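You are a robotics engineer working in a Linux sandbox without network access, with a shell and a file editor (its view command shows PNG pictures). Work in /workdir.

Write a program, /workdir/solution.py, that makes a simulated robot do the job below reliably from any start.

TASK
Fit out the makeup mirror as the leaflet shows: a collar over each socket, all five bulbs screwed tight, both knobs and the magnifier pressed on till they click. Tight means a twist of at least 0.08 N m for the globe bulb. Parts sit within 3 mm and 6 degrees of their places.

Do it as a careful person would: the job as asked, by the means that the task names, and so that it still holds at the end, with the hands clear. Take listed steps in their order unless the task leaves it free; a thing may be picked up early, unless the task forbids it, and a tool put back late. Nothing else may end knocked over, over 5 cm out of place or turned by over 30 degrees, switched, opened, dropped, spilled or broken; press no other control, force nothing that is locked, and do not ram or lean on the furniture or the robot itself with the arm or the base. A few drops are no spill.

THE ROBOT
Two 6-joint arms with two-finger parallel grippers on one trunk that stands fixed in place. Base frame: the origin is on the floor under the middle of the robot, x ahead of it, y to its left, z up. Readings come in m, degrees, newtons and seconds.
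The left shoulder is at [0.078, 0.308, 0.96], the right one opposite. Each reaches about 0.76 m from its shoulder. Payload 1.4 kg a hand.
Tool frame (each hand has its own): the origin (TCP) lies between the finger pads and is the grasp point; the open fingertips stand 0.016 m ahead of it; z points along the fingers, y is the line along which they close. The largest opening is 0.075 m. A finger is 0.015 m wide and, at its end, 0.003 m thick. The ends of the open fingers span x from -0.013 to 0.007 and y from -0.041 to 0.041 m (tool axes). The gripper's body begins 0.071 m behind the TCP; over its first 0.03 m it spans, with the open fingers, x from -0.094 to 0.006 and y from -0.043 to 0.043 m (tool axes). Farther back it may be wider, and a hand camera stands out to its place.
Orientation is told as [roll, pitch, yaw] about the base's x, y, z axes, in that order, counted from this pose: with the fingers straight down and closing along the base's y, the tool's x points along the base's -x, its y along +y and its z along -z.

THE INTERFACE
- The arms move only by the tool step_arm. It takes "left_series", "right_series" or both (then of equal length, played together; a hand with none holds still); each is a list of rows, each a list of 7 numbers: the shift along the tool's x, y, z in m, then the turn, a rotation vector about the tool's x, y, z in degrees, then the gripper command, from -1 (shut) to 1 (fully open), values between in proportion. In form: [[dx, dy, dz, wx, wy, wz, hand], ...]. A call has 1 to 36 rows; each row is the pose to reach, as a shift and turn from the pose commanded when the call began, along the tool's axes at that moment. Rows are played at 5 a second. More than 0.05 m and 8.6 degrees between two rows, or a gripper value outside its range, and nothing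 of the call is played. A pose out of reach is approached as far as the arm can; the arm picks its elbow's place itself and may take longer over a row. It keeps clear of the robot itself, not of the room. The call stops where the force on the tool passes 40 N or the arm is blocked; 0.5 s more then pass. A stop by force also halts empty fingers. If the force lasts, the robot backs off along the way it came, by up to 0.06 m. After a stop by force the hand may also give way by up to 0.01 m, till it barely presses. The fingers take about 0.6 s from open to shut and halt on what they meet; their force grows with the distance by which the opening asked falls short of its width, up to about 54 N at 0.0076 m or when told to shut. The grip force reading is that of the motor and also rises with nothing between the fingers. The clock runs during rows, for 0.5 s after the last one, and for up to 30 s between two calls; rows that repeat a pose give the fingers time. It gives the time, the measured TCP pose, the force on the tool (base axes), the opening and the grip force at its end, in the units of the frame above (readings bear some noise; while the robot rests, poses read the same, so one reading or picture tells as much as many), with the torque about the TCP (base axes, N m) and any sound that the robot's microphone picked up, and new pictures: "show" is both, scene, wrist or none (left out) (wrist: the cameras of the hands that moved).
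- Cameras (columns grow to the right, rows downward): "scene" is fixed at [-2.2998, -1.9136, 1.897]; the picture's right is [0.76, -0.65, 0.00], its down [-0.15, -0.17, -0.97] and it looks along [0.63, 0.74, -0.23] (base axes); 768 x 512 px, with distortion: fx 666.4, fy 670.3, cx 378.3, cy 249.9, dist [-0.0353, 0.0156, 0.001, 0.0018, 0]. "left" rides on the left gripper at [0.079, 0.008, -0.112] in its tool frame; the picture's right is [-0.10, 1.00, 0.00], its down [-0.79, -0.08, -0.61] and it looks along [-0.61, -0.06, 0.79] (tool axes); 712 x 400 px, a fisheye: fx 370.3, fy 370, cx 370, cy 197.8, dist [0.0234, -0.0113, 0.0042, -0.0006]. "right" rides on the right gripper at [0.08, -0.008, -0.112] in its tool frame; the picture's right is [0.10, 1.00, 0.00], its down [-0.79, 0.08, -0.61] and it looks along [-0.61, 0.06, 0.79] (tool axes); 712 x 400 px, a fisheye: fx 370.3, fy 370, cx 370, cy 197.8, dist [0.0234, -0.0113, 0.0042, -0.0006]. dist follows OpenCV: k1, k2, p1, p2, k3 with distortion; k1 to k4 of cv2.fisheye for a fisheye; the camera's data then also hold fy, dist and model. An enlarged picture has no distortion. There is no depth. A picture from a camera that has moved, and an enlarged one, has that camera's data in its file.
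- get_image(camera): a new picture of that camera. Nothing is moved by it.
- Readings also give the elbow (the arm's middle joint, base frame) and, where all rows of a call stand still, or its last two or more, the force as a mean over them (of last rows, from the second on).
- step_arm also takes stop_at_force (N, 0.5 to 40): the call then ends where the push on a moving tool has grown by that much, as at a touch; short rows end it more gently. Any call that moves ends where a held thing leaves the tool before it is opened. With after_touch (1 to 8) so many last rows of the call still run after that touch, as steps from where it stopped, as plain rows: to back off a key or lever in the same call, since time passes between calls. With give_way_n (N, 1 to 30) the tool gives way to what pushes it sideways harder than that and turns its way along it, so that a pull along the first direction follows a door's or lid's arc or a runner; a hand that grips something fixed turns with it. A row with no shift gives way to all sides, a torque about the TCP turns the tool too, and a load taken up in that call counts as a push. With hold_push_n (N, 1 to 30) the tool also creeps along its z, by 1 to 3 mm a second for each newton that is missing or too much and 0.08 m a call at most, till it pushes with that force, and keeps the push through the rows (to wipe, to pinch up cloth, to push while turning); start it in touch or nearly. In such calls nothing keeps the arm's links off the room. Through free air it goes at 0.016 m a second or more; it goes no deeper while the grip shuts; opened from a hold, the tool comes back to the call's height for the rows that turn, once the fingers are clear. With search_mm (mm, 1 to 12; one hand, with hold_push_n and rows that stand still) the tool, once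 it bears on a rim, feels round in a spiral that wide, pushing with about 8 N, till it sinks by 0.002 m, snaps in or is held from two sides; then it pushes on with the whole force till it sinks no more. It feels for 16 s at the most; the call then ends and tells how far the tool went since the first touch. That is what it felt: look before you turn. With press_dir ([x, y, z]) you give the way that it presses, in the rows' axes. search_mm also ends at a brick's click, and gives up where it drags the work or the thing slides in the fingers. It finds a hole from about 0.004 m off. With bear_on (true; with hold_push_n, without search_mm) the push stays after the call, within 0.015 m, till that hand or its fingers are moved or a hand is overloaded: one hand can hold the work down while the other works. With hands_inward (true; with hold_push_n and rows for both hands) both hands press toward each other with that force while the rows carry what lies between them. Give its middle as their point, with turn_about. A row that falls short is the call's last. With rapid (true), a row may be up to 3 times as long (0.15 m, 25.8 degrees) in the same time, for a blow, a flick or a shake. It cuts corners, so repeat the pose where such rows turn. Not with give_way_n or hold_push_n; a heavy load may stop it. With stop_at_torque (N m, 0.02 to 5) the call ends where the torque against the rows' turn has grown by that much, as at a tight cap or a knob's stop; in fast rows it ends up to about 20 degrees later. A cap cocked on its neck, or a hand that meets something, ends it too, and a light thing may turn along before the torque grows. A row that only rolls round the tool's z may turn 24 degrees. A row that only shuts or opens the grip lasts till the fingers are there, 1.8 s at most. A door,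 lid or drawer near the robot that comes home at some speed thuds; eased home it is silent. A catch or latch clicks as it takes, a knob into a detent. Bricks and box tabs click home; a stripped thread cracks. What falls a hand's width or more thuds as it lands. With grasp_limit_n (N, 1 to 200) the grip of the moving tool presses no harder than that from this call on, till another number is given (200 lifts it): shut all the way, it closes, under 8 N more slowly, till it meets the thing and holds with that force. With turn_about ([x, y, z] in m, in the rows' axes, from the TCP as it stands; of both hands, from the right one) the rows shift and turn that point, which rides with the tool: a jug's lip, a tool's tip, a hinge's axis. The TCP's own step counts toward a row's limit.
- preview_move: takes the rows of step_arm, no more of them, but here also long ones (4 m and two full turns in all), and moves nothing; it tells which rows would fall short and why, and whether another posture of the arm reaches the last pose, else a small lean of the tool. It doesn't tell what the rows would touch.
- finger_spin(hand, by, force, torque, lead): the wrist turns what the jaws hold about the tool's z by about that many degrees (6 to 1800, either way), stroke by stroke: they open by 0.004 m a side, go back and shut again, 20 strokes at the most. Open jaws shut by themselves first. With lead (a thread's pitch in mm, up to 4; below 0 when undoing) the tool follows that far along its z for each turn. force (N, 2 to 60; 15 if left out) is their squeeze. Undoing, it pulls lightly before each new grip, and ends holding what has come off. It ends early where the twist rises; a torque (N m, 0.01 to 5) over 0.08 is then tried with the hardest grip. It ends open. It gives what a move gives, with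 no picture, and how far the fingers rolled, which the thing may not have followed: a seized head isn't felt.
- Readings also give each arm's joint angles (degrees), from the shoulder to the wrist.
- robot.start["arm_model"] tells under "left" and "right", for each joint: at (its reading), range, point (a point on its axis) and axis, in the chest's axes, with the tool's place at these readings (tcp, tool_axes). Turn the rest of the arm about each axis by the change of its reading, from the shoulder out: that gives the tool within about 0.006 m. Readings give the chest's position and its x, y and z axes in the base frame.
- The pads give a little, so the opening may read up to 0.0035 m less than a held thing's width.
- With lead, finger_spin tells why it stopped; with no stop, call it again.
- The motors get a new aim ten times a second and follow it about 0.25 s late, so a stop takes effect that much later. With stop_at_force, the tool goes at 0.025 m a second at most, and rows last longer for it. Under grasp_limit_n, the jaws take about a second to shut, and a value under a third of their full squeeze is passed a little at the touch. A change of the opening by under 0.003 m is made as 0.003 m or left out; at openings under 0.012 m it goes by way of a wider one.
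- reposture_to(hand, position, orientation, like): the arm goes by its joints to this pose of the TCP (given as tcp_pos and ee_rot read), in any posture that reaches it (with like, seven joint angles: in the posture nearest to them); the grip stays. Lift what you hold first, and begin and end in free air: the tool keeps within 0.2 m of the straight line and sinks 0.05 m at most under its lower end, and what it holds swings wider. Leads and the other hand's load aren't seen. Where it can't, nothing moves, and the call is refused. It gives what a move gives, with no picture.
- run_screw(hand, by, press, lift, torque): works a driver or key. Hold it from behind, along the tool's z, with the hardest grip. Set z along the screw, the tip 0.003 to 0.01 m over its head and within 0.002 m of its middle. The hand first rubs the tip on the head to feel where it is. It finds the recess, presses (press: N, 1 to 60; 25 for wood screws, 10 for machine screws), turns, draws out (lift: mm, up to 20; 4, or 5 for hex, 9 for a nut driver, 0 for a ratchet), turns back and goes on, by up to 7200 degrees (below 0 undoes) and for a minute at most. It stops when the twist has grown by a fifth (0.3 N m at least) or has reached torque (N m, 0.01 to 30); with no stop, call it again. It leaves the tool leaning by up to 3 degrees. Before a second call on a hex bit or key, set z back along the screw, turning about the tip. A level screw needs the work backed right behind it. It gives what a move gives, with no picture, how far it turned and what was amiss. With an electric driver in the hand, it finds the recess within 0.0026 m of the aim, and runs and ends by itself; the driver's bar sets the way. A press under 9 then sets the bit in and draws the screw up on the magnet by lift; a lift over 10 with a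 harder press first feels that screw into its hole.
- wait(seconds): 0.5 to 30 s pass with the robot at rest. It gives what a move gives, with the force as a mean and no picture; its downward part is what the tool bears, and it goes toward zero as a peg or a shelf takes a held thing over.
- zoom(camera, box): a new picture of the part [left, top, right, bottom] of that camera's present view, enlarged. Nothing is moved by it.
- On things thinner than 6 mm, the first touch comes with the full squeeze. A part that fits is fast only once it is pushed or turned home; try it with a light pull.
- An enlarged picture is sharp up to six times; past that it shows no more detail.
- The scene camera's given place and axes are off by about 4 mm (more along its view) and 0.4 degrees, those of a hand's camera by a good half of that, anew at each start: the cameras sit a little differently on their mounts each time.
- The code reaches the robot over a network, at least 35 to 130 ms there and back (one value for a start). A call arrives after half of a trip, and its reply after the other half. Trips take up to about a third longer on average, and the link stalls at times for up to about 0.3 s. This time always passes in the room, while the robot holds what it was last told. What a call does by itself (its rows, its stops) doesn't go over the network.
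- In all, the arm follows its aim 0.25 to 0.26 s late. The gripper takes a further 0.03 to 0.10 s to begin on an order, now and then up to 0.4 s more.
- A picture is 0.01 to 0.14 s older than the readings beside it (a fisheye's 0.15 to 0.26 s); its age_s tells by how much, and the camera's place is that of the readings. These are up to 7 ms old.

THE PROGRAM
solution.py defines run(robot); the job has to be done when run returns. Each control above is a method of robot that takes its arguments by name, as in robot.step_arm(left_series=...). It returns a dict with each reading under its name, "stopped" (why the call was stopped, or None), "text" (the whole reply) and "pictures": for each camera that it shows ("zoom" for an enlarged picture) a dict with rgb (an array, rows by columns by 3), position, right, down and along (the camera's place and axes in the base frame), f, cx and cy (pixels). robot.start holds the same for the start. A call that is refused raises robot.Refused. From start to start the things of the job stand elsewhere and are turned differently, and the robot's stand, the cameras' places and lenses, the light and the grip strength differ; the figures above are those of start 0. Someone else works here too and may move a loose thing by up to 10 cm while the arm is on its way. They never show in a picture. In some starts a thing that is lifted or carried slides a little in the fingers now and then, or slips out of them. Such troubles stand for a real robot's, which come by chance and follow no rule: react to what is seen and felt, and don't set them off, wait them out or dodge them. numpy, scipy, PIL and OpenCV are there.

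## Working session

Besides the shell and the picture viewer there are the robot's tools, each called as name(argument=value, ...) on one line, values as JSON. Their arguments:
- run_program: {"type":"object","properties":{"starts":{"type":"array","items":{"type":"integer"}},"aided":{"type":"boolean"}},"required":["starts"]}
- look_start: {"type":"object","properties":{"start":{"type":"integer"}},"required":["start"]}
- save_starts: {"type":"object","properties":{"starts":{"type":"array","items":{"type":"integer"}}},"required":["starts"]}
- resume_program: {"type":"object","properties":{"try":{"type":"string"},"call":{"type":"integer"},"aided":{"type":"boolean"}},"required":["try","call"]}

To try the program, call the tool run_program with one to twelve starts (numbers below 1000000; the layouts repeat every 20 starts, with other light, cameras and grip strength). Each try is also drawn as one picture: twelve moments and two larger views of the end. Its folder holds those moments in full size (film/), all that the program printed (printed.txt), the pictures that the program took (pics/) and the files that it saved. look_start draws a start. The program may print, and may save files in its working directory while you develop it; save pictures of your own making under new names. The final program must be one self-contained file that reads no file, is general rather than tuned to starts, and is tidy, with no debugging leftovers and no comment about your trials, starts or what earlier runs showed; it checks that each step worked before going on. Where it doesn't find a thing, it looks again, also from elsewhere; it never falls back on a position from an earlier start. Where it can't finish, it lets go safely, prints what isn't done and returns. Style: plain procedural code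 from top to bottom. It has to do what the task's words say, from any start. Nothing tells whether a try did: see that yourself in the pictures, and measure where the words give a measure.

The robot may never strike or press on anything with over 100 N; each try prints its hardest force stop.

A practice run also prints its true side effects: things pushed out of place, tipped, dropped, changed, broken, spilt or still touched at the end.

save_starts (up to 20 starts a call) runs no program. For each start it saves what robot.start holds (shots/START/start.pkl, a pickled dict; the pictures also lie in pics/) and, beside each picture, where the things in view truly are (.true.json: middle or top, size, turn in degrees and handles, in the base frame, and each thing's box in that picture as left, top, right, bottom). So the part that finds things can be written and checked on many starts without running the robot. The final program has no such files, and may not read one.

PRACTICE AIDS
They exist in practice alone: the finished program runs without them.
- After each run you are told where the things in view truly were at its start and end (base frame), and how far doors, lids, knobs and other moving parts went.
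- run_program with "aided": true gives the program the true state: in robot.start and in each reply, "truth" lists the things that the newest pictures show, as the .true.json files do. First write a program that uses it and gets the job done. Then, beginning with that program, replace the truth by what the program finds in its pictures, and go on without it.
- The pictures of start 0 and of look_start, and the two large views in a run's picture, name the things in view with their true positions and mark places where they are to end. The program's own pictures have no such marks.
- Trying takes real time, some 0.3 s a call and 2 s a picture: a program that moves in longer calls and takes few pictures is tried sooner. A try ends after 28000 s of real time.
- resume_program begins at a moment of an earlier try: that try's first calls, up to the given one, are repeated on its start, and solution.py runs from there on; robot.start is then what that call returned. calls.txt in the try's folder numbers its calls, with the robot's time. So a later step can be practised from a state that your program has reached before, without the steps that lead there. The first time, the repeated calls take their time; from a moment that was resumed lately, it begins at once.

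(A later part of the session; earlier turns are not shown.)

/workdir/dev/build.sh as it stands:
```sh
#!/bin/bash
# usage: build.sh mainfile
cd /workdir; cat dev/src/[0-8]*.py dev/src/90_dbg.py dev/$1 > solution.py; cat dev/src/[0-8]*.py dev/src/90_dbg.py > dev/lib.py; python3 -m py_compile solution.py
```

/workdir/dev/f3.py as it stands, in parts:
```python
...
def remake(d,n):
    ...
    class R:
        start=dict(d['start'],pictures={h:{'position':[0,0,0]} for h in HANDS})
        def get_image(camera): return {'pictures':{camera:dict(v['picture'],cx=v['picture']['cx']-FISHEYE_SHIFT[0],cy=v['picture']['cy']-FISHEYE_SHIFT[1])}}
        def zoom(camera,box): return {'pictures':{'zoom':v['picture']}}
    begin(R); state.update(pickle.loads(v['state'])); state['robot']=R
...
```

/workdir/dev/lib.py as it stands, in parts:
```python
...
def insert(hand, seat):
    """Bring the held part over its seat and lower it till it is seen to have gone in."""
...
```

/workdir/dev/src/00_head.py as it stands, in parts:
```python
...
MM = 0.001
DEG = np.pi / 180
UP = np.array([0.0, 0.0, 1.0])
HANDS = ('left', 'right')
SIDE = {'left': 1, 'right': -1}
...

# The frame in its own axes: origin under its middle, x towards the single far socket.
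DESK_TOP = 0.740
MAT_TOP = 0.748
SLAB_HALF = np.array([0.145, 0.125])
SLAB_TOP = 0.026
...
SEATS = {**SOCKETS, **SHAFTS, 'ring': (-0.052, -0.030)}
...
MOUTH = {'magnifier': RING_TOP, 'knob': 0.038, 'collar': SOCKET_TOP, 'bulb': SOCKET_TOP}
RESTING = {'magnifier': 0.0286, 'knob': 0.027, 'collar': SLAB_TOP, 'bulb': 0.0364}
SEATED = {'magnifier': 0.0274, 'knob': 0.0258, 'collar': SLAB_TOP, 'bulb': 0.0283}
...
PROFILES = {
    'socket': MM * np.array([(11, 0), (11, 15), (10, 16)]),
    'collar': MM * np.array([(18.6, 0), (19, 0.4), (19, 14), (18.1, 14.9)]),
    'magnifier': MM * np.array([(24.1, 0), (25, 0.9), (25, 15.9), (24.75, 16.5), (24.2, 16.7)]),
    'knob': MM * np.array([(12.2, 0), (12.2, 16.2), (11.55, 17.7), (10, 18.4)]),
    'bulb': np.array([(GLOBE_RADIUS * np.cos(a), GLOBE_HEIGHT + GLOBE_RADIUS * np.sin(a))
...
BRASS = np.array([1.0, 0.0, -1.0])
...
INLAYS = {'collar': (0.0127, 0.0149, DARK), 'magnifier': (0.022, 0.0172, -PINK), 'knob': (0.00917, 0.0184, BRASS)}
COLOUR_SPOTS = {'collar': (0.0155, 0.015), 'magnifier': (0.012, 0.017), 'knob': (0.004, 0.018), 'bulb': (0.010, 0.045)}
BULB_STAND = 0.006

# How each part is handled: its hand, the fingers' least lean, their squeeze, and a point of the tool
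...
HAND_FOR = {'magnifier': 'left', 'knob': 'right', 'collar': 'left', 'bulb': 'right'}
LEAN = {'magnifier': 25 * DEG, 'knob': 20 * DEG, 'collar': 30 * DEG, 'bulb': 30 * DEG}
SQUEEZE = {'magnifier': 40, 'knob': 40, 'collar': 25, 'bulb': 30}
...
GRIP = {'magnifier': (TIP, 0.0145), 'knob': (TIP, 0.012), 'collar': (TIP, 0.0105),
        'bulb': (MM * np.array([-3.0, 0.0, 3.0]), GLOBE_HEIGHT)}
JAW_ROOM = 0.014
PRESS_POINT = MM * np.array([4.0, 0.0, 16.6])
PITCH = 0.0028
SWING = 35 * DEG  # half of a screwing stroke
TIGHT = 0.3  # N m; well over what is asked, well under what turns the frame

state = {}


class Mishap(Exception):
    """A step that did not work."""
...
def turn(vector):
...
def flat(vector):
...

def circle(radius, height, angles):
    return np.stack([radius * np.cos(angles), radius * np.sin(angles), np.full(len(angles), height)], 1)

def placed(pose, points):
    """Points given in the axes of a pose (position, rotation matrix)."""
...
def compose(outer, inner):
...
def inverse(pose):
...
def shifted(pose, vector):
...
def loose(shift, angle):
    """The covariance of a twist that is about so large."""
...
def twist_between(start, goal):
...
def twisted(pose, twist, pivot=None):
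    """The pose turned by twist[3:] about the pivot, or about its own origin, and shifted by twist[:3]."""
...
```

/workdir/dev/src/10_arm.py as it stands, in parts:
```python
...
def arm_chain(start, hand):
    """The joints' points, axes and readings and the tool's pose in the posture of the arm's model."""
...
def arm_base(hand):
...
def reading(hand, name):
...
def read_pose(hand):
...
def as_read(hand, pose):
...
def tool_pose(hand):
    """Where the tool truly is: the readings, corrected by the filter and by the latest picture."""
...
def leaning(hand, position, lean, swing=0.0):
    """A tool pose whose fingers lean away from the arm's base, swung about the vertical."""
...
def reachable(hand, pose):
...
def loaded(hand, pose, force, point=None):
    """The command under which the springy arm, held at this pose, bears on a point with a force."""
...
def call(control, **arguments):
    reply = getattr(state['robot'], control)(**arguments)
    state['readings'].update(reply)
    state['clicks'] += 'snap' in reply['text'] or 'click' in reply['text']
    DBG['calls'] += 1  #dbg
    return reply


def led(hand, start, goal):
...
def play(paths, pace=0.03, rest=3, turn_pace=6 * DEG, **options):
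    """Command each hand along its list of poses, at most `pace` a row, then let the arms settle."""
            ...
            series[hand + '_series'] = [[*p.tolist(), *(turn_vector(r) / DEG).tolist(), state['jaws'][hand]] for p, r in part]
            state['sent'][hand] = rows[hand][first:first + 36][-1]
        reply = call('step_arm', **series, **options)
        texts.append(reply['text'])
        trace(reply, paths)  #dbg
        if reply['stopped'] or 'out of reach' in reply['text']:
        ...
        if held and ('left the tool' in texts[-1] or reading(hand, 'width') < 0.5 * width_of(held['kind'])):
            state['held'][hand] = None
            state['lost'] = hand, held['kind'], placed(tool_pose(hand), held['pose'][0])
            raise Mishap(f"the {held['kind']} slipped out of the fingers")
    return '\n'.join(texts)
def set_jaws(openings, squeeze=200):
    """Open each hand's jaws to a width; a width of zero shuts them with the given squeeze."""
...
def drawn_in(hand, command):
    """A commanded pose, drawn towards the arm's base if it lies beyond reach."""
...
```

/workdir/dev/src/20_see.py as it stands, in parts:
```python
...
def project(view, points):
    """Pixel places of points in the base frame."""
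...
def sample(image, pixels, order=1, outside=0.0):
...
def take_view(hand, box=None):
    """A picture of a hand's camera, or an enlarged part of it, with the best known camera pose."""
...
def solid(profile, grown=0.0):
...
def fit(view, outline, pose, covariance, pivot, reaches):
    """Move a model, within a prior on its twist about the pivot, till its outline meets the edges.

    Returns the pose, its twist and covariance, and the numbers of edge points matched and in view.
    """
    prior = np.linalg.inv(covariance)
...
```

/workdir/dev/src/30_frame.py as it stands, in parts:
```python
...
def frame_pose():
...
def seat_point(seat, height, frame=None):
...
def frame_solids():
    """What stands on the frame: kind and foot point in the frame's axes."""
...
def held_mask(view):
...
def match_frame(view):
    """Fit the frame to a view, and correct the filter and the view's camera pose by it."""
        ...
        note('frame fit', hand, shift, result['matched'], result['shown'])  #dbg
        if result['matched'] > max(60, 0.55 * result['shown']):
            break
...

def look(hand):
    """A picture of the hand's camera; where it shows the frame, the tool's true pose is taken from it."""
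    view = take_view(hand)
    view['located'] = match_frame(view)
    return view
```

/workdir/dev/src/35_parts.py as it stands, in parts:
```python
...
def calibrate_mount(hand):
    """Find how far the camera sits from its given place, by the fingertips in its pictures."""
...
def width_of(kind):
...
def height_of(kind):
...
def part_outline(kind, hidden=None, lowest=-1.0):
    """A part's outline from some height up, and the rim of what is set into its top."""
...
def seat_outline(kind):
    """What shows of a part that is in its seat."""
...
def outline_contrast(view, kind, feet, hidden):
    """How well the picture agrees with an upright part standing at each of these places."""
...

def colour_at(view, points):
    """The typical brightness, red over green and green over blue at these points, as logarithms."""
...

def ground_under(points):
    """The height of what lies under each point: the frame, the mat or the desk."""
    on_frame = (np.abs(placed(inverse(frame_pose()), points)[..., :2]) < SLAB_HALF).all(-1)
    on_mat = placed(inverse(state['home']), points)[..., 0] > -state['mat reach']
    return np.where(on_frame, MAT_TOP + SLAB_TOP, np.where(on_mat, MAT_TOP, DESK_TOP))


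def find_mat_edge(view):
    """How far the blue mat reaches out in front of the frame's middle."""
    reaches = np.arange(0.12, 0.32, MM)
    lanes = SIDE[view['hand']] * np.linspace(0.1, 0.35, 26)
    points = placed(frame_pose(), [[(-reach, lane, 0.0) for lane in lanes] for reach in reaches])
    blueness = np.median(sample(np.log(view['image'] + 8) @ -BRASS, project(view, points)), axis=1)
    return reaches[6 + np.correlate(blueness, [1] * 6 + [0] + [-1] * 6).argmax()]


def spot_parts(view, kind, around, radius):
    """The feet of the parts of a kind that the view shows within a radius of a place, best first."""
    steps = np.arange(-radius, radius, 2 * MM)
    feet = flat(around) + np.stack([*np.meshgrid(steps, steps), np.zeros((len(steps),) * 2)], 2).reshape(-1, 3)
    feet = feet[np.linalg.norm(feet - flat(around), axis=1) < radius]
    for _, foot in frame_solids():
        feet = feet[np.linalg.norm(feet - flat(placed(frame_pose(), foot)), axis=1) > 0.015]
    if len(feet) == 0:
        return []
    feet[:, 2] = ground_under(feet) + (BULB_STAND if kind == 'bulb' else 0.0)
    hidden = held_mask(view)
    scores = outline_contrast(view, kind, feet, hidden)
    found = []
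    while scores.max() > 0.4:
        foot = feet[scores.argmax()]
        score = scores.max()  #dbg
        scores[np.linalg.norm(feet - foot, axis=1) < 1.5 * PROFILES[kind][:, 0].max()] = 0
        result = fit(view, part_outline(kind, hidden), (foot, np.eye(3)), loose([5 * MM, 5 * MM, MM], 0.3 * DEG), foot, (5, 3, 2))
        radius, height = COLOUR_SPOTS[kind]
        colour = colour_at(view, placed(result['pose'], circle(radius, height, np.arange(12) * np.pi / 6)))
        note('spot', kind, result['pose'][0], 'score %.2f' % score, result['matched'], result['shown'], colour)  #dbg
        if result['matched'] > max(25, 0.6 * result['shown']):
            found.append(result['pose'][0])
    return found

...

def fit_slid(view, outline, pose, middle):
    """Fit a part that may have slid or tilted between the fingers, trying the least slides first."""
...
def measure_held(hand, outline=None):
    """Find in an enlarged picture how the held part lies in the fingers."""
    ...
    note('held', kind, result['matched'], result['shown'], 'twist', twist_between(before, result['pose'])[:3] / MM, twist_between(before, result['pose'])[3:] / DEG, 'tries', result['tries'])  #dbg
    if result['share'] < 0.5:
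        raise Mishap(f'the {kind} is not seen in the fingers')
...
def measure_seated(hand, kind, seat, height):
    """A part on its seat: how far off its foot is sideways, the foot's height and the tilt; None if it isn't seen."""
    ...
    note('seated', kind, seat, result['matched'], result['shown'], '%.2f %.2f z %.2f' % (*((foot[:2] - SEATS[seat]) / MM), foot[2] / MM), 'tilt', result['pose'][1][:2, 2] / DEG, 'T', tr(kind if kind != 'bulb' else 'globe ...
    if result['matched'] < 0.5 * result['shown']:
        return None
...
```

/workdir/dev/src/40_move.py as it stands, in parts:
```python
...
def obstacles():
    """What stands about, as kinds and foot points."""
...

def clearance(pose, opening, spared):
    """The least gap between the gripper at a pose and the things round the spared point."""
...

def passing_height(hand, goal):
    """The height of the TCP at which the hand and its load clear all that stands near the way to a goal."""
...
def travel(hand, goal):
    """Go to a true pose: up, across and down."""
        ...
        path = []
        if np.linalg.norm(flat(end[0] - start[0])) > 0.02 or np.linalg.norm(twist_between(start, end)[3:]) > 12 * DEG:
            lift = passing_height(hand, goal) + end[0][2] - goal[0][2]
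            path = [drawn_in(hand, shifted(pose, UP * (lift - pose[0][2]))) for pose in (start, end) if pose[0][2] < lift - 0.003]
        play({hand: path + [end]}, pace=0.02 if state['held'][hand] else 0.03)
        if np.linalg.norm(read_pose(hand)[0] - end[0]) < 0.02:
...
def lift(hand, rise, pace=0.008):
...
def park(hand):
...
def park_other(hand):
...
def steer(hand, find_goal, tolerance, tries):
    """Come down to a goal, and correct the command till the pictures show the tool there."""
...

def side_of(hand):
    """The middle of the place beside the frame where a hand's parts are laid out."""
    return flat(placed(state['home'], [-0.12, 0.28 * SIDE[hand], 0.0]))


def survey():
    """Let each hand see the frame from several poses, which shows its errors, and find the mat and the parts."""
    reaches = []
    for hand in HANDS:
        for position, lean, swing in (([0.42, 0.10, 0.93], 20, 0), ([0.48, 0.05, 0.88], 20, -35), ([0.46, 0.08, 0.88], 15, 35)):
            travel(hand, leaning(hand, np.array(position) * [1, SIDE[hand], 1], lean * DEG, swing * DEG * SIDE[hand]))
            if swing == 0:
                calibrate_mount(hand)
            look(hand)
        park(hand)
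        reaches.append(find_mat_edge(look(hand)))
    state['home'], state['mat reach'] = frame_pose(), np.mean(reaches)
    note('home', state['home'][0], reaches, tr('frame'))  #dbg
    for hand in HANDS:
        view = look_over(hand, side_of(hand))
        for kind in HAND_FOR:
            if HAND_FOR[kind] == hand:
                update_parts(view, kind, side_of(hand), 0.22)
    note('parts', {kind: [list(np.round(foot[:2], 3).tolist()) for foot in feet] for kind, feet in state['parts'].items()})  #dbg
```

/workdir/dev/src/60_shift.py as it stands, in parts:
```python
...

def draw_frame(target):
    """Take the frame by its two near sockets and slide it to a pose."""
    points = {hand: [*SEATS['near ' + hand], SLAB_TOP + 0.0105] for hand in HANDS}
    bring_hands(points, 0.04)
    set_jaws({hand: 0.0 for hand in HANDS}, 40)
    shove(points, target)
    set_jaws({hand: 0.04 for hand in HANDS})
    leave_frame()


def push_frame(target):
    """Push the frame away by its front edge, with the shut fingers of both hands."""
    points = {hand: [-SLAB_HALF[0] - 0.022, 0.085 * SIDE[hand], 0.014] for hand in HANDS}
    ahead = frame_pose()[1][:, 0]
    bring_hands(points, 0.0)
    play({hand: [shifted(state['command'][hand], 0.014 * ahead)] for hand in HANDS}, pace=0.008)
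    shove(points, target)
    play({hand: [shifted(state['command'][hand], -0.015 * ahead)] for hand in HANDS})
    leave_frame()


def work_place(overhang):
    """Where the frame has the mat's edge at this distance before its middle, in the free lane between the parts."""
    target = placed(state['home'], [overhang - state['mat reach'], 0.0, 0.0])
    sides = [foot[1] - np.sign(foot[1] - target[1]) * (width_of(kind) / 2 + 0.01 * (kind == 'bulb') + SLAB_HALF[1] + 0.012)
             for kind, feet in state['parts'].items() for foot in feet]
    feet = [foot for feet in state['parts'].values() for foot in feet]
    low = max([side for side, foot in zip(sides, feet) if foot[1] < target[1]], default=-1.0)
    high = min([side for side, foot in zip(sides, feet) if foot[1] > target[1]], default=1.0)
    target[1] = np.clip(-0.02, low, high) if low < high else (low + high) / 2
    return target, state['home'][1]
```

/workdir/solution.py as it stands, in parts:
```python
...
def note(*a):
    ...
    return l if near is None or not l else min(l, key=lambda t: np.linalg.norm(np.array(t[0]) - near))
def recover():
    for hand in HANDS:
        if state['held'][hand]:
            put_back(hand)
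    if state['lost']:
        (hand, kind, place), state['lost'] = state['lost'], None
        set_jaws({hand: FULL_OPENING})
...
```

```bash
cd /workdir; sed -i "s/return {'pictures':{camera/return {'text':'','pictures':{camera/; s/return {'pictures':{'zoom'/return {'text':'','pictures':{'zoom'/" dev/f3.py; python3 /tmp/k.py
```

```text
[ 0.5163 -0.0212  0.748 ] [ 0.0598 -0.3001  0.    ]
-35 (np.float64(0.2), np.float64(0.29))
-30 (np.float64(0.2), np.float64(0.32))
-25 (np.float64(0.2), np.float64(0.34))
-20 (np.float64(0.2), np.float64(0.37))
-15 (np.float64(0.2), np.float64(0.4))
-10 (np.float64(0.2), np.float64(0.42))
0 (np.float64(0.2), np.float64(0.46))
10 (np.float64(0.2), np.float64(0.5))
20 (np.float64(0.2), np.float64(0.55))
30 (np.float64(0.2), np.float64(0.59))
near left 0.547 [(20, 53), (25, 40), (30, 30), (35, 19), (40, 9), (45, 0), (50, -9), (55, -19), (60, -29), (65, -39), (70, -49)]
far left 0.631 [(40, 28), (45, 16), (50, 4), (55, -5), (60, -15), (65, -25), (70, -35)]
top 0.638 [(45, 17), (50, 6), (55, -4), (60, -14), (65, -24), (70, -34)]
far right 0.538 [(20, 49), (25, 38), (30, 28), (35, 18), (40, 8), (45, -1), (50, -10), (55, -20), (60, -30), (65, -40), (70, -50)]
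near right 0.436 [(20, 31), (25, 22), (30, 14), (35, 5), (40, -3), (45, -12), (50, -22), (55, -32), (60, -42), (65, -54), (70, -65)]
```

```bash
cd /workdir; cat > dev/moved.py <<'EOF'
import sys,pickle,glob,numpy as np
sys.path.insert(0,'/workdir/dev')
for run in sys.argv[1:]:
    f=open(f'/workdir/runs/{run}/views.pkl','rb'); pickle.load(f); first=None; prev=None; told=[]
    while True:
        try: v=pickle.load(f)
        except Exception: break
        s=pickle.loads(v['state']); r=s['readings']
        T=[(t['name'],np.array(t['centre'])) for t in r.get('truth',[]) if t['name'] in('bulb collar','dimmer knob','round magnifier')]
        if first is None: first=[]
        if r['t']<45: first+=T
        else:
            for n,c in T:
                if c[2]<0.76 and min(np.linalg.norm(c-c0) for n0,c0 in first+told if n0==n)>0.012:
                    told.append((n,c)); print(run,'t',r['t'],'view',v['n'],v['hand'],n,c,'L',r['left_tcp_pos'],'R',r['right_tcp_pos'],'| prev view t',prev)
        prev=r['t']
EOF
python3 dev/moved.py 023_start1 023_start4 023_start6 023_start7 024_start9 024_start12 024_start16 024_start8 024_start13
```

```text
023_start1 t 82.2 view 20 left bulb collar [0.604 0.15  0.755] L [0.5481, 0.3182, 0.7924] R [0.3208, -0.355, 0.9407] | prev view t 71.1
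023_start4 t 237.0 view 61 right dimmer knob [ 0.47  -0.402  0.757] L [0.3218, 0.3604, 0.9446] R [0.5291, -0.4175, 0.7691] | prev view t 231.7
023_start6 t 173.4 view 42 right dimmer knob [ 0.623 -0.416  0.757] L [0.338, 0.3605, 0.9473] R [0.4702, -0.3958, 0.7706] | prev view t 168.5
023_start7 t 395.2 view 107 left bulb collar [0.638 0.166 0.755] L [0.4727, 0.2377, 0.7986] R [0.3441, -0.3577, 0.9523] | prev view t 387.1
024_start9 t 315.0 view 76 left bulb collar [0.478 0.14  0.755] L [0.4696, 0.1688, 0.7965] R [0.3301, -0.3623, 0.9512] | prev view t 304.7
024_start12 t 83.2 view 20 left round magnifier [0.629 0.259 0.757] L [0.5607, 0.3016, 0.7982] R [0.3201, -0.3579, 0.942] | prev view t 72.0
024_start16 t 233.6 view 55 right dimmer knob [ 0.631 -0.378  0.757] L [0.3267, 0.3629, 0.9459] R [0.531, -0.3959, 0.7717] | prev view t 229.7
```

```bash
cd /workdir; cp -r dev/src dev/src_v2; python3 - <<'EOF'
def sub(path, old, new, count=1):
    s=open(path).read()
    assert old in s, (path, old[:60])
    open(path,'w').write(s.replace(old,new) if count==0 else s.replace(old,new,count))
def between(path, a, b, new):
    s=open(path).read(); i=s.index(a); j=s.index(b,i) if b else len(s)
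    open(path,'w').write(s[:i]+new+s[j:])

# ---- head
p='dev/src/00_head.py'
sub(p,"COLOUR_SPOTS = {'collar': (0.0155, 0.015), 'magnifier': (0.012, 0.017), 'knob': (0.004, 0.018), 'bulb': (0.010, 0.045)}\nBULB_STAND = 0.006\n","")
sub(p,"""# The frame in its own axes: origin under its middle, x towards the single far socket.
DESK_TOP = 0.740
MAT_TOP = 0.748
""","""# The desk, the mat on it and the holder in which the bulbs stand.
DESK_TOP = 0.740
MAT_TOP = 0.748
HOLDER_HEIGHT = 0.020
HOLDER_BORDER = 0.026
BULB_STAND = 0.006

# The frame in its own axes: origin under its middle, x towards the single far socket.
""")
sub(p,"""
state = {}
""","""
# The steps in the leaflet's order, in stages: how far behind the mat's edge the frame's middle stands, and what is fitted.
STAGES = [
    (0.125, [('magnifier', 'ring'), ('knob', 'left shaft'), ('knob', 'right shaft')]),
    (0.028, [('collar', seat) for seat in ('top', 'far right', 'far left', 'near right', 'near left')]
     + [('bulb', seat) for seat in ('top', 'far left', 'far right')]),
    (0.080, [('bulb', 'near left'), ('bulb', 'near right')]),
]

state = {}
""")
sub(p,'''def circle(''','''def apart(first, second):
    """The distance between two points as seen from above."""
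    return np.linalg.norm(flat(first) - flat(second))


def circle(''')

# ---- arm
p='dev/src/10_arm.py'
sub(p,"""    reply = getattr(state['robot'], control)(**arguments)
    state['readings'].update(reply)
    state['clicks'] += 'snap' in reply['text'] or 'click' in reply['text']
""","""    try:
        reply = getattr(state['robot'], control)(**arguments)
    except state['robot'].Refused as refusal:
        raise Mishap(f'{control} was refused: {refusal}')
    state['readings'].update(reply)
    state['clicks'] += any('heard' in line and ('snap' in line or 'click' in line) for line in reply['text'].splitlines())
""")
sub(p,"""            state['sent'][hand] = rows[hand][first:first + 36][-1]
        reply = call('step_arm', **series, **options)
""","""        reply = call('step_arm', **series, **options)
        state['sent'].update({hand: rows[hand][first:first + 36][-1] for hand in paths})
""")
sub(p,"""            state['held'][hand] = None
            state['lost'] = hand, held['kind'], placed(tool_pose(hand), held['pose'][0])
""","""            state['held'][hand] = None
            state['lost'] = hand, held['kind'], placed(tool_pose(hand), held['pose'][0])
""")

# ---- see / frame
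p='dev/src/20_see.py'
sub(p,"""    Returns the pose, its twist and covariance, and the numbers of edge points matched and in view.
""","""    Returns the pose, its twist and covariance, the number of edge points matched and their share of those in view.
""")
p='dev/src/30_frame.py'
sub(p,"if result['matched'] > max(60, 0.55 * result['shown']):","if result['matched'] > 60 and result['share'] > 0.55:")
between(p,'def look(hand)',None,'''def look(hand):
    """A picture of the hand's camera; where it shows the frame, the tool's true pose is taken from it."""
    view = take_view(hand)
    view['located'] = match_frame(view)
    return view

''')

# ---- parts
p='dev/src/35_parts.py'
between(p,'def colour_at','def fit_slid','''def ground_under(points):
    """The height of what lies under each point: the frame, the mat or the desk."""
    on_frame = (np.abs(placed(inverse(frame_pose()), points)[..., :2]) < SLAB_HALF).all(-1)
    x, y, _ = placed(inverse(state['home']), points).T
    on_mat = (x > -state['mat']['front']) & (y < state['mat']['left']) & (y > -state['mat']['right'])
    return np.where(on_frame, MAT_TOP + SLAB_TOP, np.where(on_mat, MAT_TOP, DESK_TOP))


def find_mat_edge(view, way, reaches, lanes):
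    """How far the blue mat reaches from the frame's middle along one of its axes."""
    points = placed(frame_pose(), reaches[:, None, None] * way + lanes)
    blueness = np.median(sample(np.log(view['image'] + 8) @ -BRASS, project(view, points)), axis=1)
    return reaches[6 + np.correlate(blueness, [1] * 6 + [0] + [-1] * 6).argmax()]


def spot_parts(view, kind, around, radius, rise=None):
    """The feet of the upright parts of a kind that the view shows within a radius of a place, best first.

    They are looked for at some rise over the ground or, with none given, at the height of the place.
    """
    steps = np.arange(-radius, radius, 2 * MM)
    feet = around + np.stack([*np.meshgrid(steps, steps), np.zeros((len(steps),) * 2)], 2).reshape(-1, 3)
    feet = feet[np.linalg.norm(feet - around, axis=1) < radius]
    if rise is not None:
        for _, foot in frame_solids():
            feet = feet[np.linalg.norm((feet - placed(frame_pose(), foot))[:, :2], axis=1) > 0.015]
        feet[:, 2] = ground_under(feet) + rise
    hidden = held_mask(view)
    scores = np.concatenate([outline_contrast(view, kind, some, hidden) for some in np.array_split(feet, 1 + len(feet) // 5000)])
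    found = []
    while scores.max() > 0.4:
        foot = feet[scores.argmax()]
        score = scores.max()  #dbg
        scores[np.linalg.norm(feet - foot, axis=1) < 0.75 * width_of(kind)] = 0
        result = fit(view, part_outline(kind, hidden), (foot, np.eye(3)), loose([5 * MM, 5 * MM, MM], 0.3 * DEG), foot, (5, 3, 2))
        note('spot', kind, result['pose'][0], 'score %.2f' % score, result['matched'], result['shown'])  #dbg
        if result['matched'] > 25 and result['share'] > 0.6:
            found.append(result['pose'][0])
    return found


def forget_part(kind, foot):
    state['parts'][kind] = [other for other in state['parts'][kind] if apart(other, foot) > 0.015]


def update_parts(view, kind, around, radius):
    """Replace what is known of the loose parts of a kind near a place by what the view shows."""
    found = spot_parts(view, kind, around, radius, BULB_STAND if kind == 'bulb' else 0.0)
    for foot in state['parts'][kind]:
        covered = sample(held_mask(view), project(view, foot + solid(PROFILES[kind])), order=0, outside=1)
        if apart(foot, around) < radius and not covered.any():
            forget_part(kind, foot)
    for foot in found:
        forget_part(kind, foot)
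    state['parts'][kind] += found


''')
sub(p,"if result['matched'] < 0.5 * result['shown']:","if result['share'] < 0.5:")

# ---- move
p='dev/src/40_move.py'
between(p,'def clearance','def passing_height','''def blocks():
    """The frame and the bulbs' holder, as poses of their undersides with half lengths and heights."""
    return [(frame_pose(), np.r_[SLAB_HALF, SLAB_TOP - 0.004]), *state['holders']]


def clearance(pose, opening, spared):
    """The least gap between the gripper at a pose and the things round the spared point."""
    finger = MM * np.array([(-4, 4, 16), (5, 4, 16), (-19, 4, 0), (7, 6, 0), (-38, 8, -20), (9, 12, -20), (9, 18, -45),
                            (-65, 12, -45), (-94, 8, -71), (9, 25, -71)]) + [0, opening / 2, 0]
    camera = MM * np.array([(x, y, z) for x, z in ((60, -95), (100, -125), (85, -150)) for y in (-30, 0, 30)])
    points = placed(pose, np.vstack([finger, finger * [1, -1, 1], camera]))
    gaps = [(np.abs(placed(inverse(block), points)) - size).max(1).min() for block, size in blocks()]
    for kind, foot in obstacles():
        if apart(foot, spared) > 0.01:
            beside = np.linalg.norm((points - foot)[:, :2], axis=1) - width_of(kind) / 2
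            gaps.append(np.maximum(beside, points[:, 2] - foot[2] - height_of(kind)).min())
    return min(gaps)


''')
sub(p,"if np.linalg.norm(flat(end[0] - start[0])) > 0.02 or","if apart(start[0], end[0]) > 0.02 or")
sub(p,"""            lift = passing_height(hand, goal) + end[0][2] - goal[0][2]
            path = [drawn_in(hand, shifted(pose, UP * (lift - pose[0][2]))) for pose in (start, end) if pose[0][2] < lift - 0.003]
""","""            level = passing_height(hand, goal) + end[0][2] - goal[0][2]
            path = [drawn_in(hand, shifted(pose, UP * (level - pose[0][2]))) for pose in (start, end) if pose[0][2] < level - 0.003]
""")
between(p,'def side_of',None,'''def side_of(hand):
    """The middle of the place beside the frame where a hand's parts are laid out."""
    return placed(state['home'], [-0.12, 0.28 * SIDE[hand], 0.0])


def look_for_parts():
    """Find the loose parts on both sides of the frame and in front of it."""
    for hand in HANDS:
        kinds = [kind for kind in HAND_FOR if HAND_FOR[kind] == hand]
        for place, radius in ((placed(frame_pose(), [-0.19, 0.1 * SIDE[hand], 0.0]), 0.1), (side_of(hand), 0.22)):
            view = look_over(hand, place)
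            for kind in kinds:
                update_parts(view, kind, place, radius)
    note('parts', {kind: [list(np.round(foot[:2], 3).tolist()) for foot in feet] for kind, feet in state['parts'].items()})  #dbg


def survey():
    """Let each hand see the frame from several poses, which shows the arm's errors, and measure the mat."""
    fronts = []
    for hand in HANDS:
        located = 0
        for position, lean, swing in SURVEY_POSES:
            travel(hand, leaning(hand, np.array(position) * [1, SIDE[hand], 1], lean * DEG, swing * DEG * SIDE[hand]))
            if not state['mount error'][hand].any():
                calibrate_mount(hand)
            located += look(hand)['located']
            if located == 3:
                break
        else:
            raise Mishap(f'the {hand} camera does not find the frame')
        park(hand)
        view, ahead, aside = look(hand), np.eye(3)[0], np.eye(3)[1] * SIDE[hand]
        fronts.append(find_mat_edge(view, -ahead, np.arange(0.12, 0.32, MM), np.linspace(0.1 * aside, 0.35 * aside, 26)))
        state['mat'][hand] = find_mat_edge(view, aside, np.arange(0.34, 0.56, MM), np.linspace(-0.18 * ahead, 0 * ahead, 26))
    state['home'], state['mat']['front'] = frame_pose(), np.mean(fronts)
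    note('home', state['home'][0], fronts, state['mat'], tr('frame'))  #dbg


def place_holder():
    """Note the holder's place, by the bulbs that stand in it."""
    if state['parts']['bulb'] and not state['holders']:
        feet = placed(inverse(state['home']), state['parts']['bulb'])[:, :2]
        low, high = feet.min(0) - HOLDER_BORDER, feet.max(0) + HOLDER_BORDER
        state['holders'].append((compose(state['home'], (flat(low + high) / 2, np.eye(3))), np.r_[(high - low) / 2, HOLDER_HEIGHT]))
''')
sub('dev/src/00_head.py',"""
# The desk, the mat""","""# Where the left hand looks at the frame from at first: position, lean and swing in degrees.
SURVEY_POSES = [([0.42, 0.10, 0.93], 20, 0), ([0.48, 0.05, 0.88], 20, -35), ([0.46, 0.08, 0.88], 15, 35),
                ([0.38, 0.05, 0.95], 20, 20), ([0.46, 0.16, 0.92], 15, -25), ([0.44, 0.0, 0.90], 15, 10)]

# The desk, the mat""")
EOF
cat > dev/src/50_handle.py <<'EOF'

# ---------------------------------------------------------------- taking up a part

def grip_pose(hand, kind, foot, lean, swing=0.0):
    """The tool's pose for gripping an upright part."""
    point, height = GRIP[kind]
    position, axes = leaning(hand, foot + UP * height, lean, swing)
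    return position - axes @ point, axes


def lean_for(hand, kind, seat):
    """The least lean of the fingers at which a hand can work on a seat, or None."""
    swings = (-SWING, SWING) if kind == 'bulb' else (0.0,)
    for lean in np.arange(LEAN[kind], 46 * DEG, 2.5 * DEG):
        if all(reachable(hand, grip_pose(hand, kind, seat_point(seat, MOUTH[kind] + 0.015), lean, swing)) for swing in swings):
            return lean
    return None


def plan_grip(hand, kind, feet, least_lean):
    """Of the parts at these feet, the one that a hand can best take: its foot and the fingers' lean and swing; or None."""
    options = []
    for foot in feet:
        for swing in np.array([0, 20, -20, 40, -40, 60, -60]) * DEG:
            leans = np.arange(least_lean, 46 * DEG, 5 * DEG)
            lean = next((lean for lean in leans if reachable(hand, grip_pose(hand, kind, foot + UP * 0.05, lean, swing))), None)
            if lean is None:
                continue
            room = min(0.006, clearance(grip_pose(hand, kind, foot, lean, swing), width_of(kind) + JAW_ROOM, foot))
            effort = 0.003 * abs(swing) + 0.01 * (lean - least_lean + foot[0]) + 0.001 * abs(foot[1])
            on_frame = foot[2] > MAT_TOP + 0.015
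            options.append((effort - room - on_frame, foot, lean, swing))
            if room == 0.006:
                break
    return min(options, key=lambda option: option[0])[1:] if options else None


def choose_part(kind, seat):
    """A hand that reaches both a part of this kind and the seat, with its grip; looks about till there is one."""
    hands = [hand for hand in sorted(HANDS, key=lambda hand: hand != HAND_FOR[kind]) if lean_for(hand, kind, seat)]
    for hand in hands:
        for place in (None, side_of(hand), frame_pose()[0], side_of(hand) + [0.15, 0, 0], side_of(hand) - [0.12, 0, 0]):
            if place is not None:
                update_parts(look_over(hand, place), kind, place, 0.22)
            plan = plan_grip(hand, kind, state['parts'][kind], lean_for(hand, kind, seat))
            if plan:
                return hand, plan
    raise Mishap(f'no {kind} is found within reach')


def take(hand, kind, foot, lean, swing):
    """Grip a part, lift it and see how it lies in the fingers."""
    note('plan', kind, hand, foot, 'lean %.0f swing %.0f room %.1f' % (lean / DEG, swing / DEG, clearance(grip_pose(hand, kind, foot, lean, swing), width_of(kind) + JAW_ROOM, foot) / MM))  #dbg
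    above = UP * (height_of(kind) - GRIP[kind][1] + 0.022)
    park_other(hand)
    set_jaws({hand: width_of(kind) + JAW_ROOM})
    travel(hand, shifted(grip_pose(hand, kind, foot, lean, swing), above + UP * 0.02))
    forget_part(kind, foot)
    state['lost'] = hand, kind, foot
    seen = [foot]

    def find_goal(view):
        if view is not None:
            found = spot_parts(view, kind, flat(seen[-1]) + UP * foot[2], 0.015)
            if not found:
                raise Mishap(f'the {kind} is not where it was seen')
            seen.append(found[0])
        return shifted(grip_pose(hand, kind, seen[-1], lean, swing), above)

    miss = steer(hand, find_goal, 2 * MM, 4)
    lift(hand, miss[2] - above[2])
    view = look(hand)
    result = fit(view, globe_outline if kind == 'bulb' else part_outline(kind), (seen[-1], np.eye(3)),
                 loose([3 * MM, 3 * MM, 1.5 * MM], 0.3 * DEG), seen[-1], (8, 5, 3, 2))
    miss = twist_between(view['tool'], grip_pose(hand, kind, result['pose'][0], lean, swing))
    note('at grip', result['matched'], result['shown'], miss[:3] / MM, miss[3:] / DEG)  #dbg
    if result['share'] < 0.4 or np.linalg.norm(miss[:3]) > 0.007:
        raise Mishap(f'the {kind} is not seen between the fingers')
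    set_jaws({hand: 0.0}, SQUEEZE[kind])
    pose = compose(inverse(view['tool']), result['pose'])
    state['held'][hand] = {'kind': kind, 'lean': lean, 'pose': shifted(pose, placed(pose, UP * GRIP[kind][1]) * [0, -1, 0])}
    state['lost'] = None
    lift(hand, 0.035)
    measure_held(hand)


def let_go(hand):
    """Open the fingers and draw them up off the part."""
    kind = state['held'][hand]['kind']
    state['held'][hand] = None
    set_jaws({hand: width_of(kind) + JAW_ROOM})
    lift(hand, 0.03)


def carry_pose(hand, foot, swing=0.0):
    """The tool's pose at which the held part stands upright on this point."""
    held = state['held'][hand]
    axes = leaning(hand, foot, held['lean'], swing)[1]
    axes = turn(np.cross(axes @ held['pose'][1][:, 2], UP)) @ axes
    return foot - axes @ held['pose'][0], axes


def held_height(hand):
    """The height of the held part's foot over the frame's underside."""
    return placed(tool_pose(hand), state['held'][hand]['pose'][0])[2] - MAT_TOP


def free_spot(hand):
    """A point of the mat beside the frame's lane, as near to the arm as there is room."""
    def merit(spot):
        gaps = [apart(spot, foot) - width_of(kind) / 2 for kind, foot in obstacles()]
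        gaps += [(np.abs(placed(inverse(block), spot)) - size)[:2].max() for block, size in blocks()]
        return min(0.05, *gaps) - 0.05 * apart(spot, arm_base(hand))

    return max((placed(state['home'], [back - state['mat']['front'], side * SIDE[hand], 0.0])
                for back in np.arange(0.035, 0.18, 0.015) for side in np.arange(0.2, state['mat'][hand] - 0.03, 0.015)), key=merit)


def put_down(hand):
    """Set the held part down on a free spot of the mat."""
    kind, spot = state['held'][hand]['kind'], free_spot(hand)
    travel(hand, carry_pose(hand, spot + UP * 0.02))
    miss = twist_between(look(hand)['tool'], carry_pose(hand, spot))
    play({hand: [twisted(state['command'][hand], miss)]}, pace=0.004)
    let_go(hand)
    state['lost'] = hand, kind, spot


def find_lost():
    """Look for the part that was last let go of or missed, if there is one."""
    if state['lost']:
        (hand, kind, place), state['lost'] = state['lost'], None
        set_jaws({hand: width_of(kind) + JAW_ROOM})
        lift(hand, 0.04)
        update_parts(look_over(hand, place), kind, place, 0.14)
        note('LOST', kind, place, [np.round(f, 3).tolist() for f in state['parts'][kind]], [(t['centre'], t['tilt']) for t in truth(kind if kind != 'bulb' else 'globe')])  #dbg


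# ---------------------------------------------------------------- fitting a part

def insert(hand, seat):
    """Bring the held part over its seat and lower it till it is seen to have gone in."""
    kind = state['held'][hand]['kind']
    depth = min(MOUTH[kind] - RESTING[kind] + MM, 0.007)
    travel(hand, carry_pose(hand, seat_point(seat, MOUTH[kind] + 0.025)))
    for offset in [np.zeros(3), np.zeros(3), *circle(1.2 * MM, 0.0, np.arange(6) * 2.1 + np.arange(6) // 3)]:
        look(hand)
        measure_held(hand)
        miss = steer(hand, lambda view: carry_pose(hand, seat_point(seat, MOUTH[kind] + 0.004) + offset), 0.9 * MM, 6)
        for sink in (0.004 + depth - miss[2], 0.004):
            lift(hand, -sink, pace=0.003)
            look(hand)
            note('lowered', kind, seat, (placed(inverse(frame_pose()), placed(tool_pose(hand), state['held'][hand]['pose'][0])) - [*SEATS[seat], 0]) / MM, reading(hand, 'contact_force'))  #dbg
            if held_height(hand) < MOUTH[kind] - 0.4 * depth:
                measure_held(hand, seat_outline(kind))
                if held_height(hand) < MOUTH[kind] - 0.4 * depth:
                    lift(hand, min(0.0, RESTING[kind] - held_height(hand)), pace=0.003)
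                    return
        lift(hand, 0.03)
    raise Mishap(f'the {kind} did not go into its seat')


def sits(hand, kind, seat, height):
    """Whether a part is seen straight on its seat at about this height; looks again from above if not."""
    for again in (False, True):
        if again:
            look_over(hand, seat_point(seat, 0.0))
        seen = measure_seated(hand, kind, seat, height)
        if seen and seen['aside'] < 2.5 * MM and seen['height'] < height + 2 * MM and seen['tilt'] < 5 * DEG:
            return True
    return False


def seat_part(kind, seat):
    """Take up a part and put it on its seat; returns the hand, which still holds a bulb."""
    hand, plan = choose_part(kind, seat)
    take(hand, kind, *plan)
    try:
        insert(hand, seat)
        if kind == 'bulb':
            return hand
        let_go(hand)
        state['lost'] = hand, kind, seat_point(seat, 0.0)
    except Mishap:
        if state['held'][hand] or apart(state['lost'][2], seat_point(seat, 0.0)) > 0.02:
            raise
        set_jaws({hand: width_of(kind) + JAW_ROOM})
        lift(hand, 0.03)
    state['fitted'].append((kind, seat))
    if not sits(hand, kind, seat, RESTING[kind]):
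        state['fitted'].pop()
        state['parts'][kind] += spot_parts(look(hand), kind, seat_point(seat, MOUTH[kind]), 0.012)
        raise Mishap(f'the {kind} does not sit on its seat')
    state['lost'] = None
    return hand


def press_home(hand, kind, seat, clicks):
    """Press on a part in its seat with the shut fingertips, harder by steps, till one more click is heard."""
    lean = lean_for(hand, kind, seat) or LEAN[kind]

    def goal(rise):
        position, axes = leaning(hand, seat_point(seat, RESTING[kind] + height_of(kind) + rise), lean)
        return position - axes @ PRESS_POINT, axes

    for hardest in (28, 34, 34):
        if state['clicks'] > clicks:
            break
        set_jaws({hand: 0.0}, 20)
        travel(hand, goal(0.02))
        miss = steer(hand, lambda view: goal(0.005), 2 * MM, 4)
        lift(hand, miss[2] - 0.008, pace=0.003)
        start = read_pose(hand)
        for force in (4, 8, *range(12, hardest, 3)):
            pose = shifted(start, UP * (read_pose(hand)[0] - start[0]))
            play({hand: [loaded(hand, pose, -UP * force, placed(pose, PRESS_POINT))]}, pace=0.008, rest=2)
            note('press', force, (placed(inverse(frame_pose()), placed(tool_pose(hand), PRESS_POINT)) - [*SEATS[seat], 0]) / MM, reading(hand, 'contact_force'))  #dbg
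            if state['clicks'] > clicks:
                break
        play({hand: [start, shifted(start, UP * 0.03)]}, pace=0.008, rest=0)
        set_jaws({hand: width_of(kind) + JAW_ROOM})
    if state['clicks'] == clicks or not sits(hand, kind, seat, SEATED[kind]):
        raise Mishap(f'the {kind} did not click home')


def stroke(hand, seat, angle):
    """Turn the gripped bulb clockwise with a light push; True if the twist rose to tight."""
    tool, axis = tool_pose(hand), seat_point(seat, 0.0)
    error = twist_between(as_read(hand, tool), read_pose(hand))
    path = [loaded(hand, twisted(as_read(hand, twisted(tool, [0, 0, 0, 0, 0, -turned], axis)), error), -UP * 3)
            for turned in np.linspace(0, angle, int(angle / (10 * DEG)) + 2)]
    before = read_pose(hand)  #dbg
    play({hand: path[:1]}, rest=0)
    text = play({hand: path[1:]}, rest=1, stop_at_torque=TIGHT)
    note('stroke', '%.1f' % (twist_between(before, read_pose(hand))[5] / DEG), 'T', reading(hand, 'wrist_torque'), 'F', reading(hand, 'contact_force'), 'g %.1f' % reading(hand, 'grip_force'))  #dbg
    play({hand: [read_pose(hand)]}, rest=0)
    return 'the torque grew' in text


def screw_in(hand, seat):
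    """Turn the bulb down stroke by stroke, till it is home and twice stops the hand with its twist."""
    lean, height, stops = lean_for(hand, 'bulb', seat) or 45 * DEG, RESTING['bulb'], 0
    if state['held'][hand]:
        state['held'][hand] = None
        state['fitted'].append(('bulb', seat))
        stroke(hand, seat, SWING)
    else:
        travel(hand, grip_pose(hand, 'bulb', seat_point(seat, height + 0.04), lean))
        look(hand)
    for count in range(26):
        set_jaws({hand: 0.06})
        foot = seat_point(seat, height)
        swung = twist_between(grip_pose(hand, 'bulb', foot, lean), tool_pose(hand))[5]
        state['seen offset'][hand] = np.zeros(6)
        play({hand: [as_read(hand, grip_pose(hand, 'bulb', foot, lean, swing)) for swing in np.linspace(swung, SWING, 6)]})
        if stops or count % 4 == 0:
            seen = measure_seated(hand, 'bulb', seat, height)
            height = seen['height'] if seen else height
            if stops >= 2 and seen and height < SEATED['bulb'] + MM:
                lift(hand, 0.055)
                return
        set_jaws({hand: 0.0}, SQUEEZE['bulb'])
        stops = stops + 1 if stroke(hand, seat, 2 * SWING) else 0
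        height = max(SEATED['bulb'], height - PITCH * SWING / np.pi)
    set_jaws({hand: 0.06})
    raise Mishap('the bulb did not come tight')
EOF
python3 - <<'EOF'
p='/workdir/dev/src/60_shift.py'; s=open(p).read()
i=s.index('def draw_frame')
s=s[:i]+'''def draw_frame(target):
    """Take the frame by its two near sockets and slide it to a pose."""
    points = {hand: [*SEATS['near ' + hand], SLAB_TOP + 0.0105] for hand in HANDS}
    opening = 0.054 if any(kind == 'collar' for kind, _ in state['fitted']) else 0.04
    bring_hands(points, opening)
    set_jaws({hand: 0.0 for hand in HANDS}, 40)
    shove(points, target)
    set_jaws({hand: opening for hand in HANDS})
    leave_frame()


def push_frame(target):
    """Push the frame away by its front edge, with the shut fingers of both hands."""
    points = {hand: [-SLAB_HALF[0] - 0.022, 0.085 * SIDE[hand], 0.014] for hand in HANDS}
    ahead = frame_pose()[1][:, 0]
    bring_hands(points, 0.0)
    play({hand: [shifted(state['command'][hand], 0.014 * ahead)] for hand in HANDS}, pace=0.008)
    shove(points, target)
    play({hand: [shifted(state['command'][hand], -0.015 * ahead)] for hand in HANDS})
    leave_frame()


def place_frame(target):
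    """Slide the frame till it is seen near a pose."""
    for attempt in range(4):
        way = placed(inverse(frame_pose()), target[0])
        near_bulb = any(('bulb', 'near ' + hand) in state['fitted'] for hand in HANDS)
        if abs(way[0]) < 0.018 and abs(way[1]) < 0.04:
            return
        if attempt == 3 or (near_bulb and way[0] < 0.018):
            raise Mishap('the frame is not where it should be')
        if way[0] > 0.018 and (near_bulb or abs(way[1]) < 0.04):
            push_frame(target)
        else:
            draw_frame(target)


def lane():
    """How far to the right and to the left of its first place the frame may slide past the loose things."""
    low, high = -0.03, 0.03
    spans = [(foot, width_of(kind) / 2) for kind, feet in state['parts'].items() for foot in feet]
    for middle, half in spans + [(block[0], size[1]) for block, size in state['holders']]:
        side = placed(inverse(state['home']), middle)[1]
        room = abs(side) - half - SLAB_HALF[1] - 0.008
        low, high = (low, min(high, room)) if side > 0 else (max(low, -room), high)
    return low, high


def clear_lane():
    """Find the loose parts, and move aside those that the frame would run into."""
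    for _ in range(4):
        look_for_parts()
        place_holder()
        low, high = lane()
        if low <= high:
            return
        kind, foot = min(((kind, foot) for kind, feet in state['parts'].items() for foot in feet),
                         key=lambda part: abs(placed(inverse(state['home']), part[1])[1]))
        hand = HAND_FOR[kind]
        plan = plan_grip(hand, kind, [foot], LEAN[kind])
        if plan and kind != 'bulb':
            try:
                take(hand, kind, *plan)
            except Mishap as trouble:
                print(f'{trouble}; looking again')
            recover()
    raise Mishap("the frame's way is not free")


def work_place(depth):
    """Where the frame's middle is this far behind the mat's edge, in the free lane and a little nearer to the right arm."""
    low, high = lane()
    side = np.clip(-0.02 - state['home'][0][1], low, high) if low < high else (low + high) / 2
    return compose(state['home'], (np.array([depth - state['mat']['front'], side, 0.0]), np.eye(3)))

'''
open(p,'w').write(s)
p='/workdir/dev/src/50_handle.py'; s=open(p).read()
s=s.replace('''def find_lost():
    """Look for the part that was last let go of or missed, if there is one."""
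    if state['lost']:''','''def recover():
    """Put down what the hands hold, and look for the part that was put down, dropped or missed."""
    for hand in HANDS:
        if state['held'][hand]:
            put_down(hand)
    if state['lost']:''')
open(p,'w').write(s)
EOF
cat > dev/src/80_start.py <<'EOF'

# ---------------------------------------------------------------- the job

def begin(robot):
    arm_errors = np.r_[np.array([0.7, 0.7, 0.7, 2.5, 2.0, 2.5]) * DEG, [2.5 * MM] * 3, [0.4 * DEG] * 3, [8 * MM] * 3]
    state.clear()
    state.update({'robot': robot, 'readings': dict(robot.start), 'wide view': {}, 'clicks': 0,
                  'home': None, 'mat': {}, 'holders': [], 'parts': {kind: [] for kind in HAND_FOR}, 'fitted': [], 'lost': None,
                  'jaws': {hand: 1.0 for hand in HANDS}, 'held': {hand: None for hand in HANDS},
                  'chain': {hand: arm_chain(robot.start, hand) for hand in HANDS},
                  'lead': {hand: np.zeros(6) for hand in HANDS},
                  'mount error': {hand: np.zeros(3) for hand in HANDS},
                  'seen offset': {hand: np.zeros(6) for hand in HANDS},
                  'mean': np.r_[np.zeros(30), 0.64, 0.0, 0.0],
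                  'covariance': np.diag(np.r_[arm_errors, arm_errors, 0.03, 0.03, 5 * DEG]) ** 2})
    state['command'] = {hand: read_pose(hand) for hand in HANDS}
    state['sent'] = dict(state['command'])
    state['camera place'] = {hand: placed(inverse(read_pose(hand)), robot.start['pictures'][hand]['position']) for hand in HANDS}


def fit_part(kind, seat, place):
    """Put a part on its seat, with several tries, and make it fast."""
    for _ in range(7):
        note('==== ', kind, seat)  #dbg
        try:
            recover()
            place_frame(place)
            clicks = state['clicks']
            hand = seat_part(kind, seat)
            break
        except Mishap as trouble:
            note('MISHAP', trouble)  #dbg
            print(f'{trouble}; trying again')
    else:
        raise Mishap(f'the {kind} could not be put on its seat')
    if kind == 'bulb':
        screw_in(hand, seat)
    elif kind != 'collar':
        press_home(hand, kind, seat, clicks)


def leave():
    """Put down what is held, slide the frame back to its first place and take the hands away."""
    for step in (recover, lambda: state['home'] and place_frame(state['home']), lambda: park('left'), lambda: park('right')):
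        try:
            step()
        except Mishap as trouble:
            note('MISHAP', trouble)  #dbg
            print(f'While leaving: {trouble}.')


def run(robot):
    begin(robot)
    steps = [step for _, stage in STAGES for step in stage]
    try:
        survey()
        for depth, stage in STAGES:
            if depth - state['mat']['front'] < placed(inverse(state['home']), frame_pose()[0])[0]:
                clear_lane()
            place = work_place(depth)
            for kind, seat in stage:
                fit_part(kind, seat, place)
                steps.remove((kind, seat))
    except Mishap as trouble:
        note('MISHAP', trouble)  #dbg
        print(f'Stopped: {trouble}.')
    leave()
    note('ALL DONE' if not steps else 'NOT DONE', 'cpu', time.process_time())  #dbg
    dump()  #dbg
    print('Not done: ' + ', '.join(f'{kind} ({seat})' for kind, seat in steps) if steps else 'All parts are fitted.')
EOF
: > dev/m_none.py
cat > dev/final.sh <<'EOF'
#!/bin/bash
# builds the clean solution
cd /workdir; cat dev/src/[0-8]*.py | grep -v '#dbg$' > solution.py; python3 -m py_compile solution.py; python3 -m pyflakes solution.py 2>/dev/null; wc -l solution.py
EOF
chmod +x dev/final.sh; dev/final.sh; dev/build.sh m_none.py; python3 -c "import pyflakes" ; awk 'length>135' solution.py | grep -v "#dbg" | wc -l
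```

```text
1397 solution.py
6Traceback (most recent call last):
  File "<string>", line 1, in <module>
    import pyflakes
ModuleNotFoundError: No module named 'pyflakes'
```

```bash
cd /workdir; cat > dev/ed.py <<'EOF'
def sub(path, old, new, count=1):
    path='/workdir/dev/src/'+path
    s=open(path).read()
    assert old in s, (path, old[:60])
    open(path,'w').write(s.replace(old,new) if count==0 else s.replace(old,new,count))
def between(path, a, b, new):
    path='/workdir/dev/src/'+path
    s=open(path).read(); i=s.index(a); j=s.index(b,i) if b else len(s)
    open(path,'w').write(s[:i]+new+s[j:])
EOF
python3 - <<'EOF'
import sys; sys.path.insert(0,'/workdir/dev')
from ed import *
sub('50_handle.py',"""        let_go(hand)
        state['lost'] = hand, kind, seat_point(seat, 0.0)
""","""        state['lost'] = hand, kind, seat_point(seat, 0.0)
        let_go(hand)
""")
sub('50_handle.py',"if state['clicks'] == clicks or not sits(hand, kind, seat, SEATED[kind]):","if state['clicks'] == clicks:")
between('50_handle.py','def sits','def seat_part','''def sits(hand, kind, seat):
    """Whether a part is seen resting straight on its seat; looks again from above if not."""
    for again in (False, True):
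        if again:
            look_over(hand, seat_point(seat, 0.0))
        seen = measure_seated(hand, kind, seat, RESTING[kind])
        if seen and seen['aside'] < 2.5 * MM and seen['height'] < RESTING[kind] + 2 * MM and seen['tilt'] < 5 * DEG:
            return True
    return False


''')
sub('50_handle.py',"if not sits(hand, kind, seat, RESTING[kind]):","if not sits(hand, kind, seat):")
sub('40_move.py',"kinds = [kind for kind in HAND_FOR if HAND_FOR[kind] == hand]","kinds = sorted({kind for kind, _ in state['to do'] if HAND_FOR[kind] == hand})")
sub('80_start.py',"'wide view': {}, 'clicks': 0,","'wide view': {}, 'clicks': 0,\n                  'to do': [step for _, stage in STAGES for step in stage],")
sub('80_start.py',"    steps = [step for _, stage in STAGES for step in stage]\n","")
sub('80_start.py',"steps.remove((kind, seat))","state['to do'].remove((kind, seat))")
sub('80_start.py',"'ALL DONE' if not steps else","'ALL DONE' if not state['to do'] else")
sub('80_start.py',"""    print('Not done: ' + ', '.join(f'{kind} ({seat})' for kind, seat in steps) if steps else 'All parts are fitted.')""",
"""    undone = ', '.join(f'{kind} ({seat})' for kind, seat in state['to do'])
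    print(f'Not done: {undone}.' if undone else 'All parts are fitted.')""")
EOF
dev/build.sh m_none.py; cat > dev/undef.py <<'EOF'
import ast,sys,builtins
t=ast.parse(open(sys.argv[1]).read())
defined=set(dir(builtins)); used=set(); top=set()
for n in ast.walk(t):
    if isinstance(n,(ast.FunctionDef,ast.ClassDef)): defined.add(n.name)
    elif isinstance(n,ast.Name): (used if isinstance(n.ctx,ast.Load) else defined).add(n.id)
    elif isinstance(n,ast.arg): defined.add(n.arg)
    elif isinstance(n,ast.alias): defined.add((n.asname or n.name).split('.')[0])
    elif isinstance(n,ast.ExceptHandler) and n.name: defined.add(n.name)
print('undefined',used-defined); print('unused',defined-used-set(dir(builtins)))
EOF
dev/final.sh; python3 dev/undef.py solution.py; dev/build.sh m_none.py
```

```text
1398 solution.py
undefined set()
unused {'run', '_'}
```

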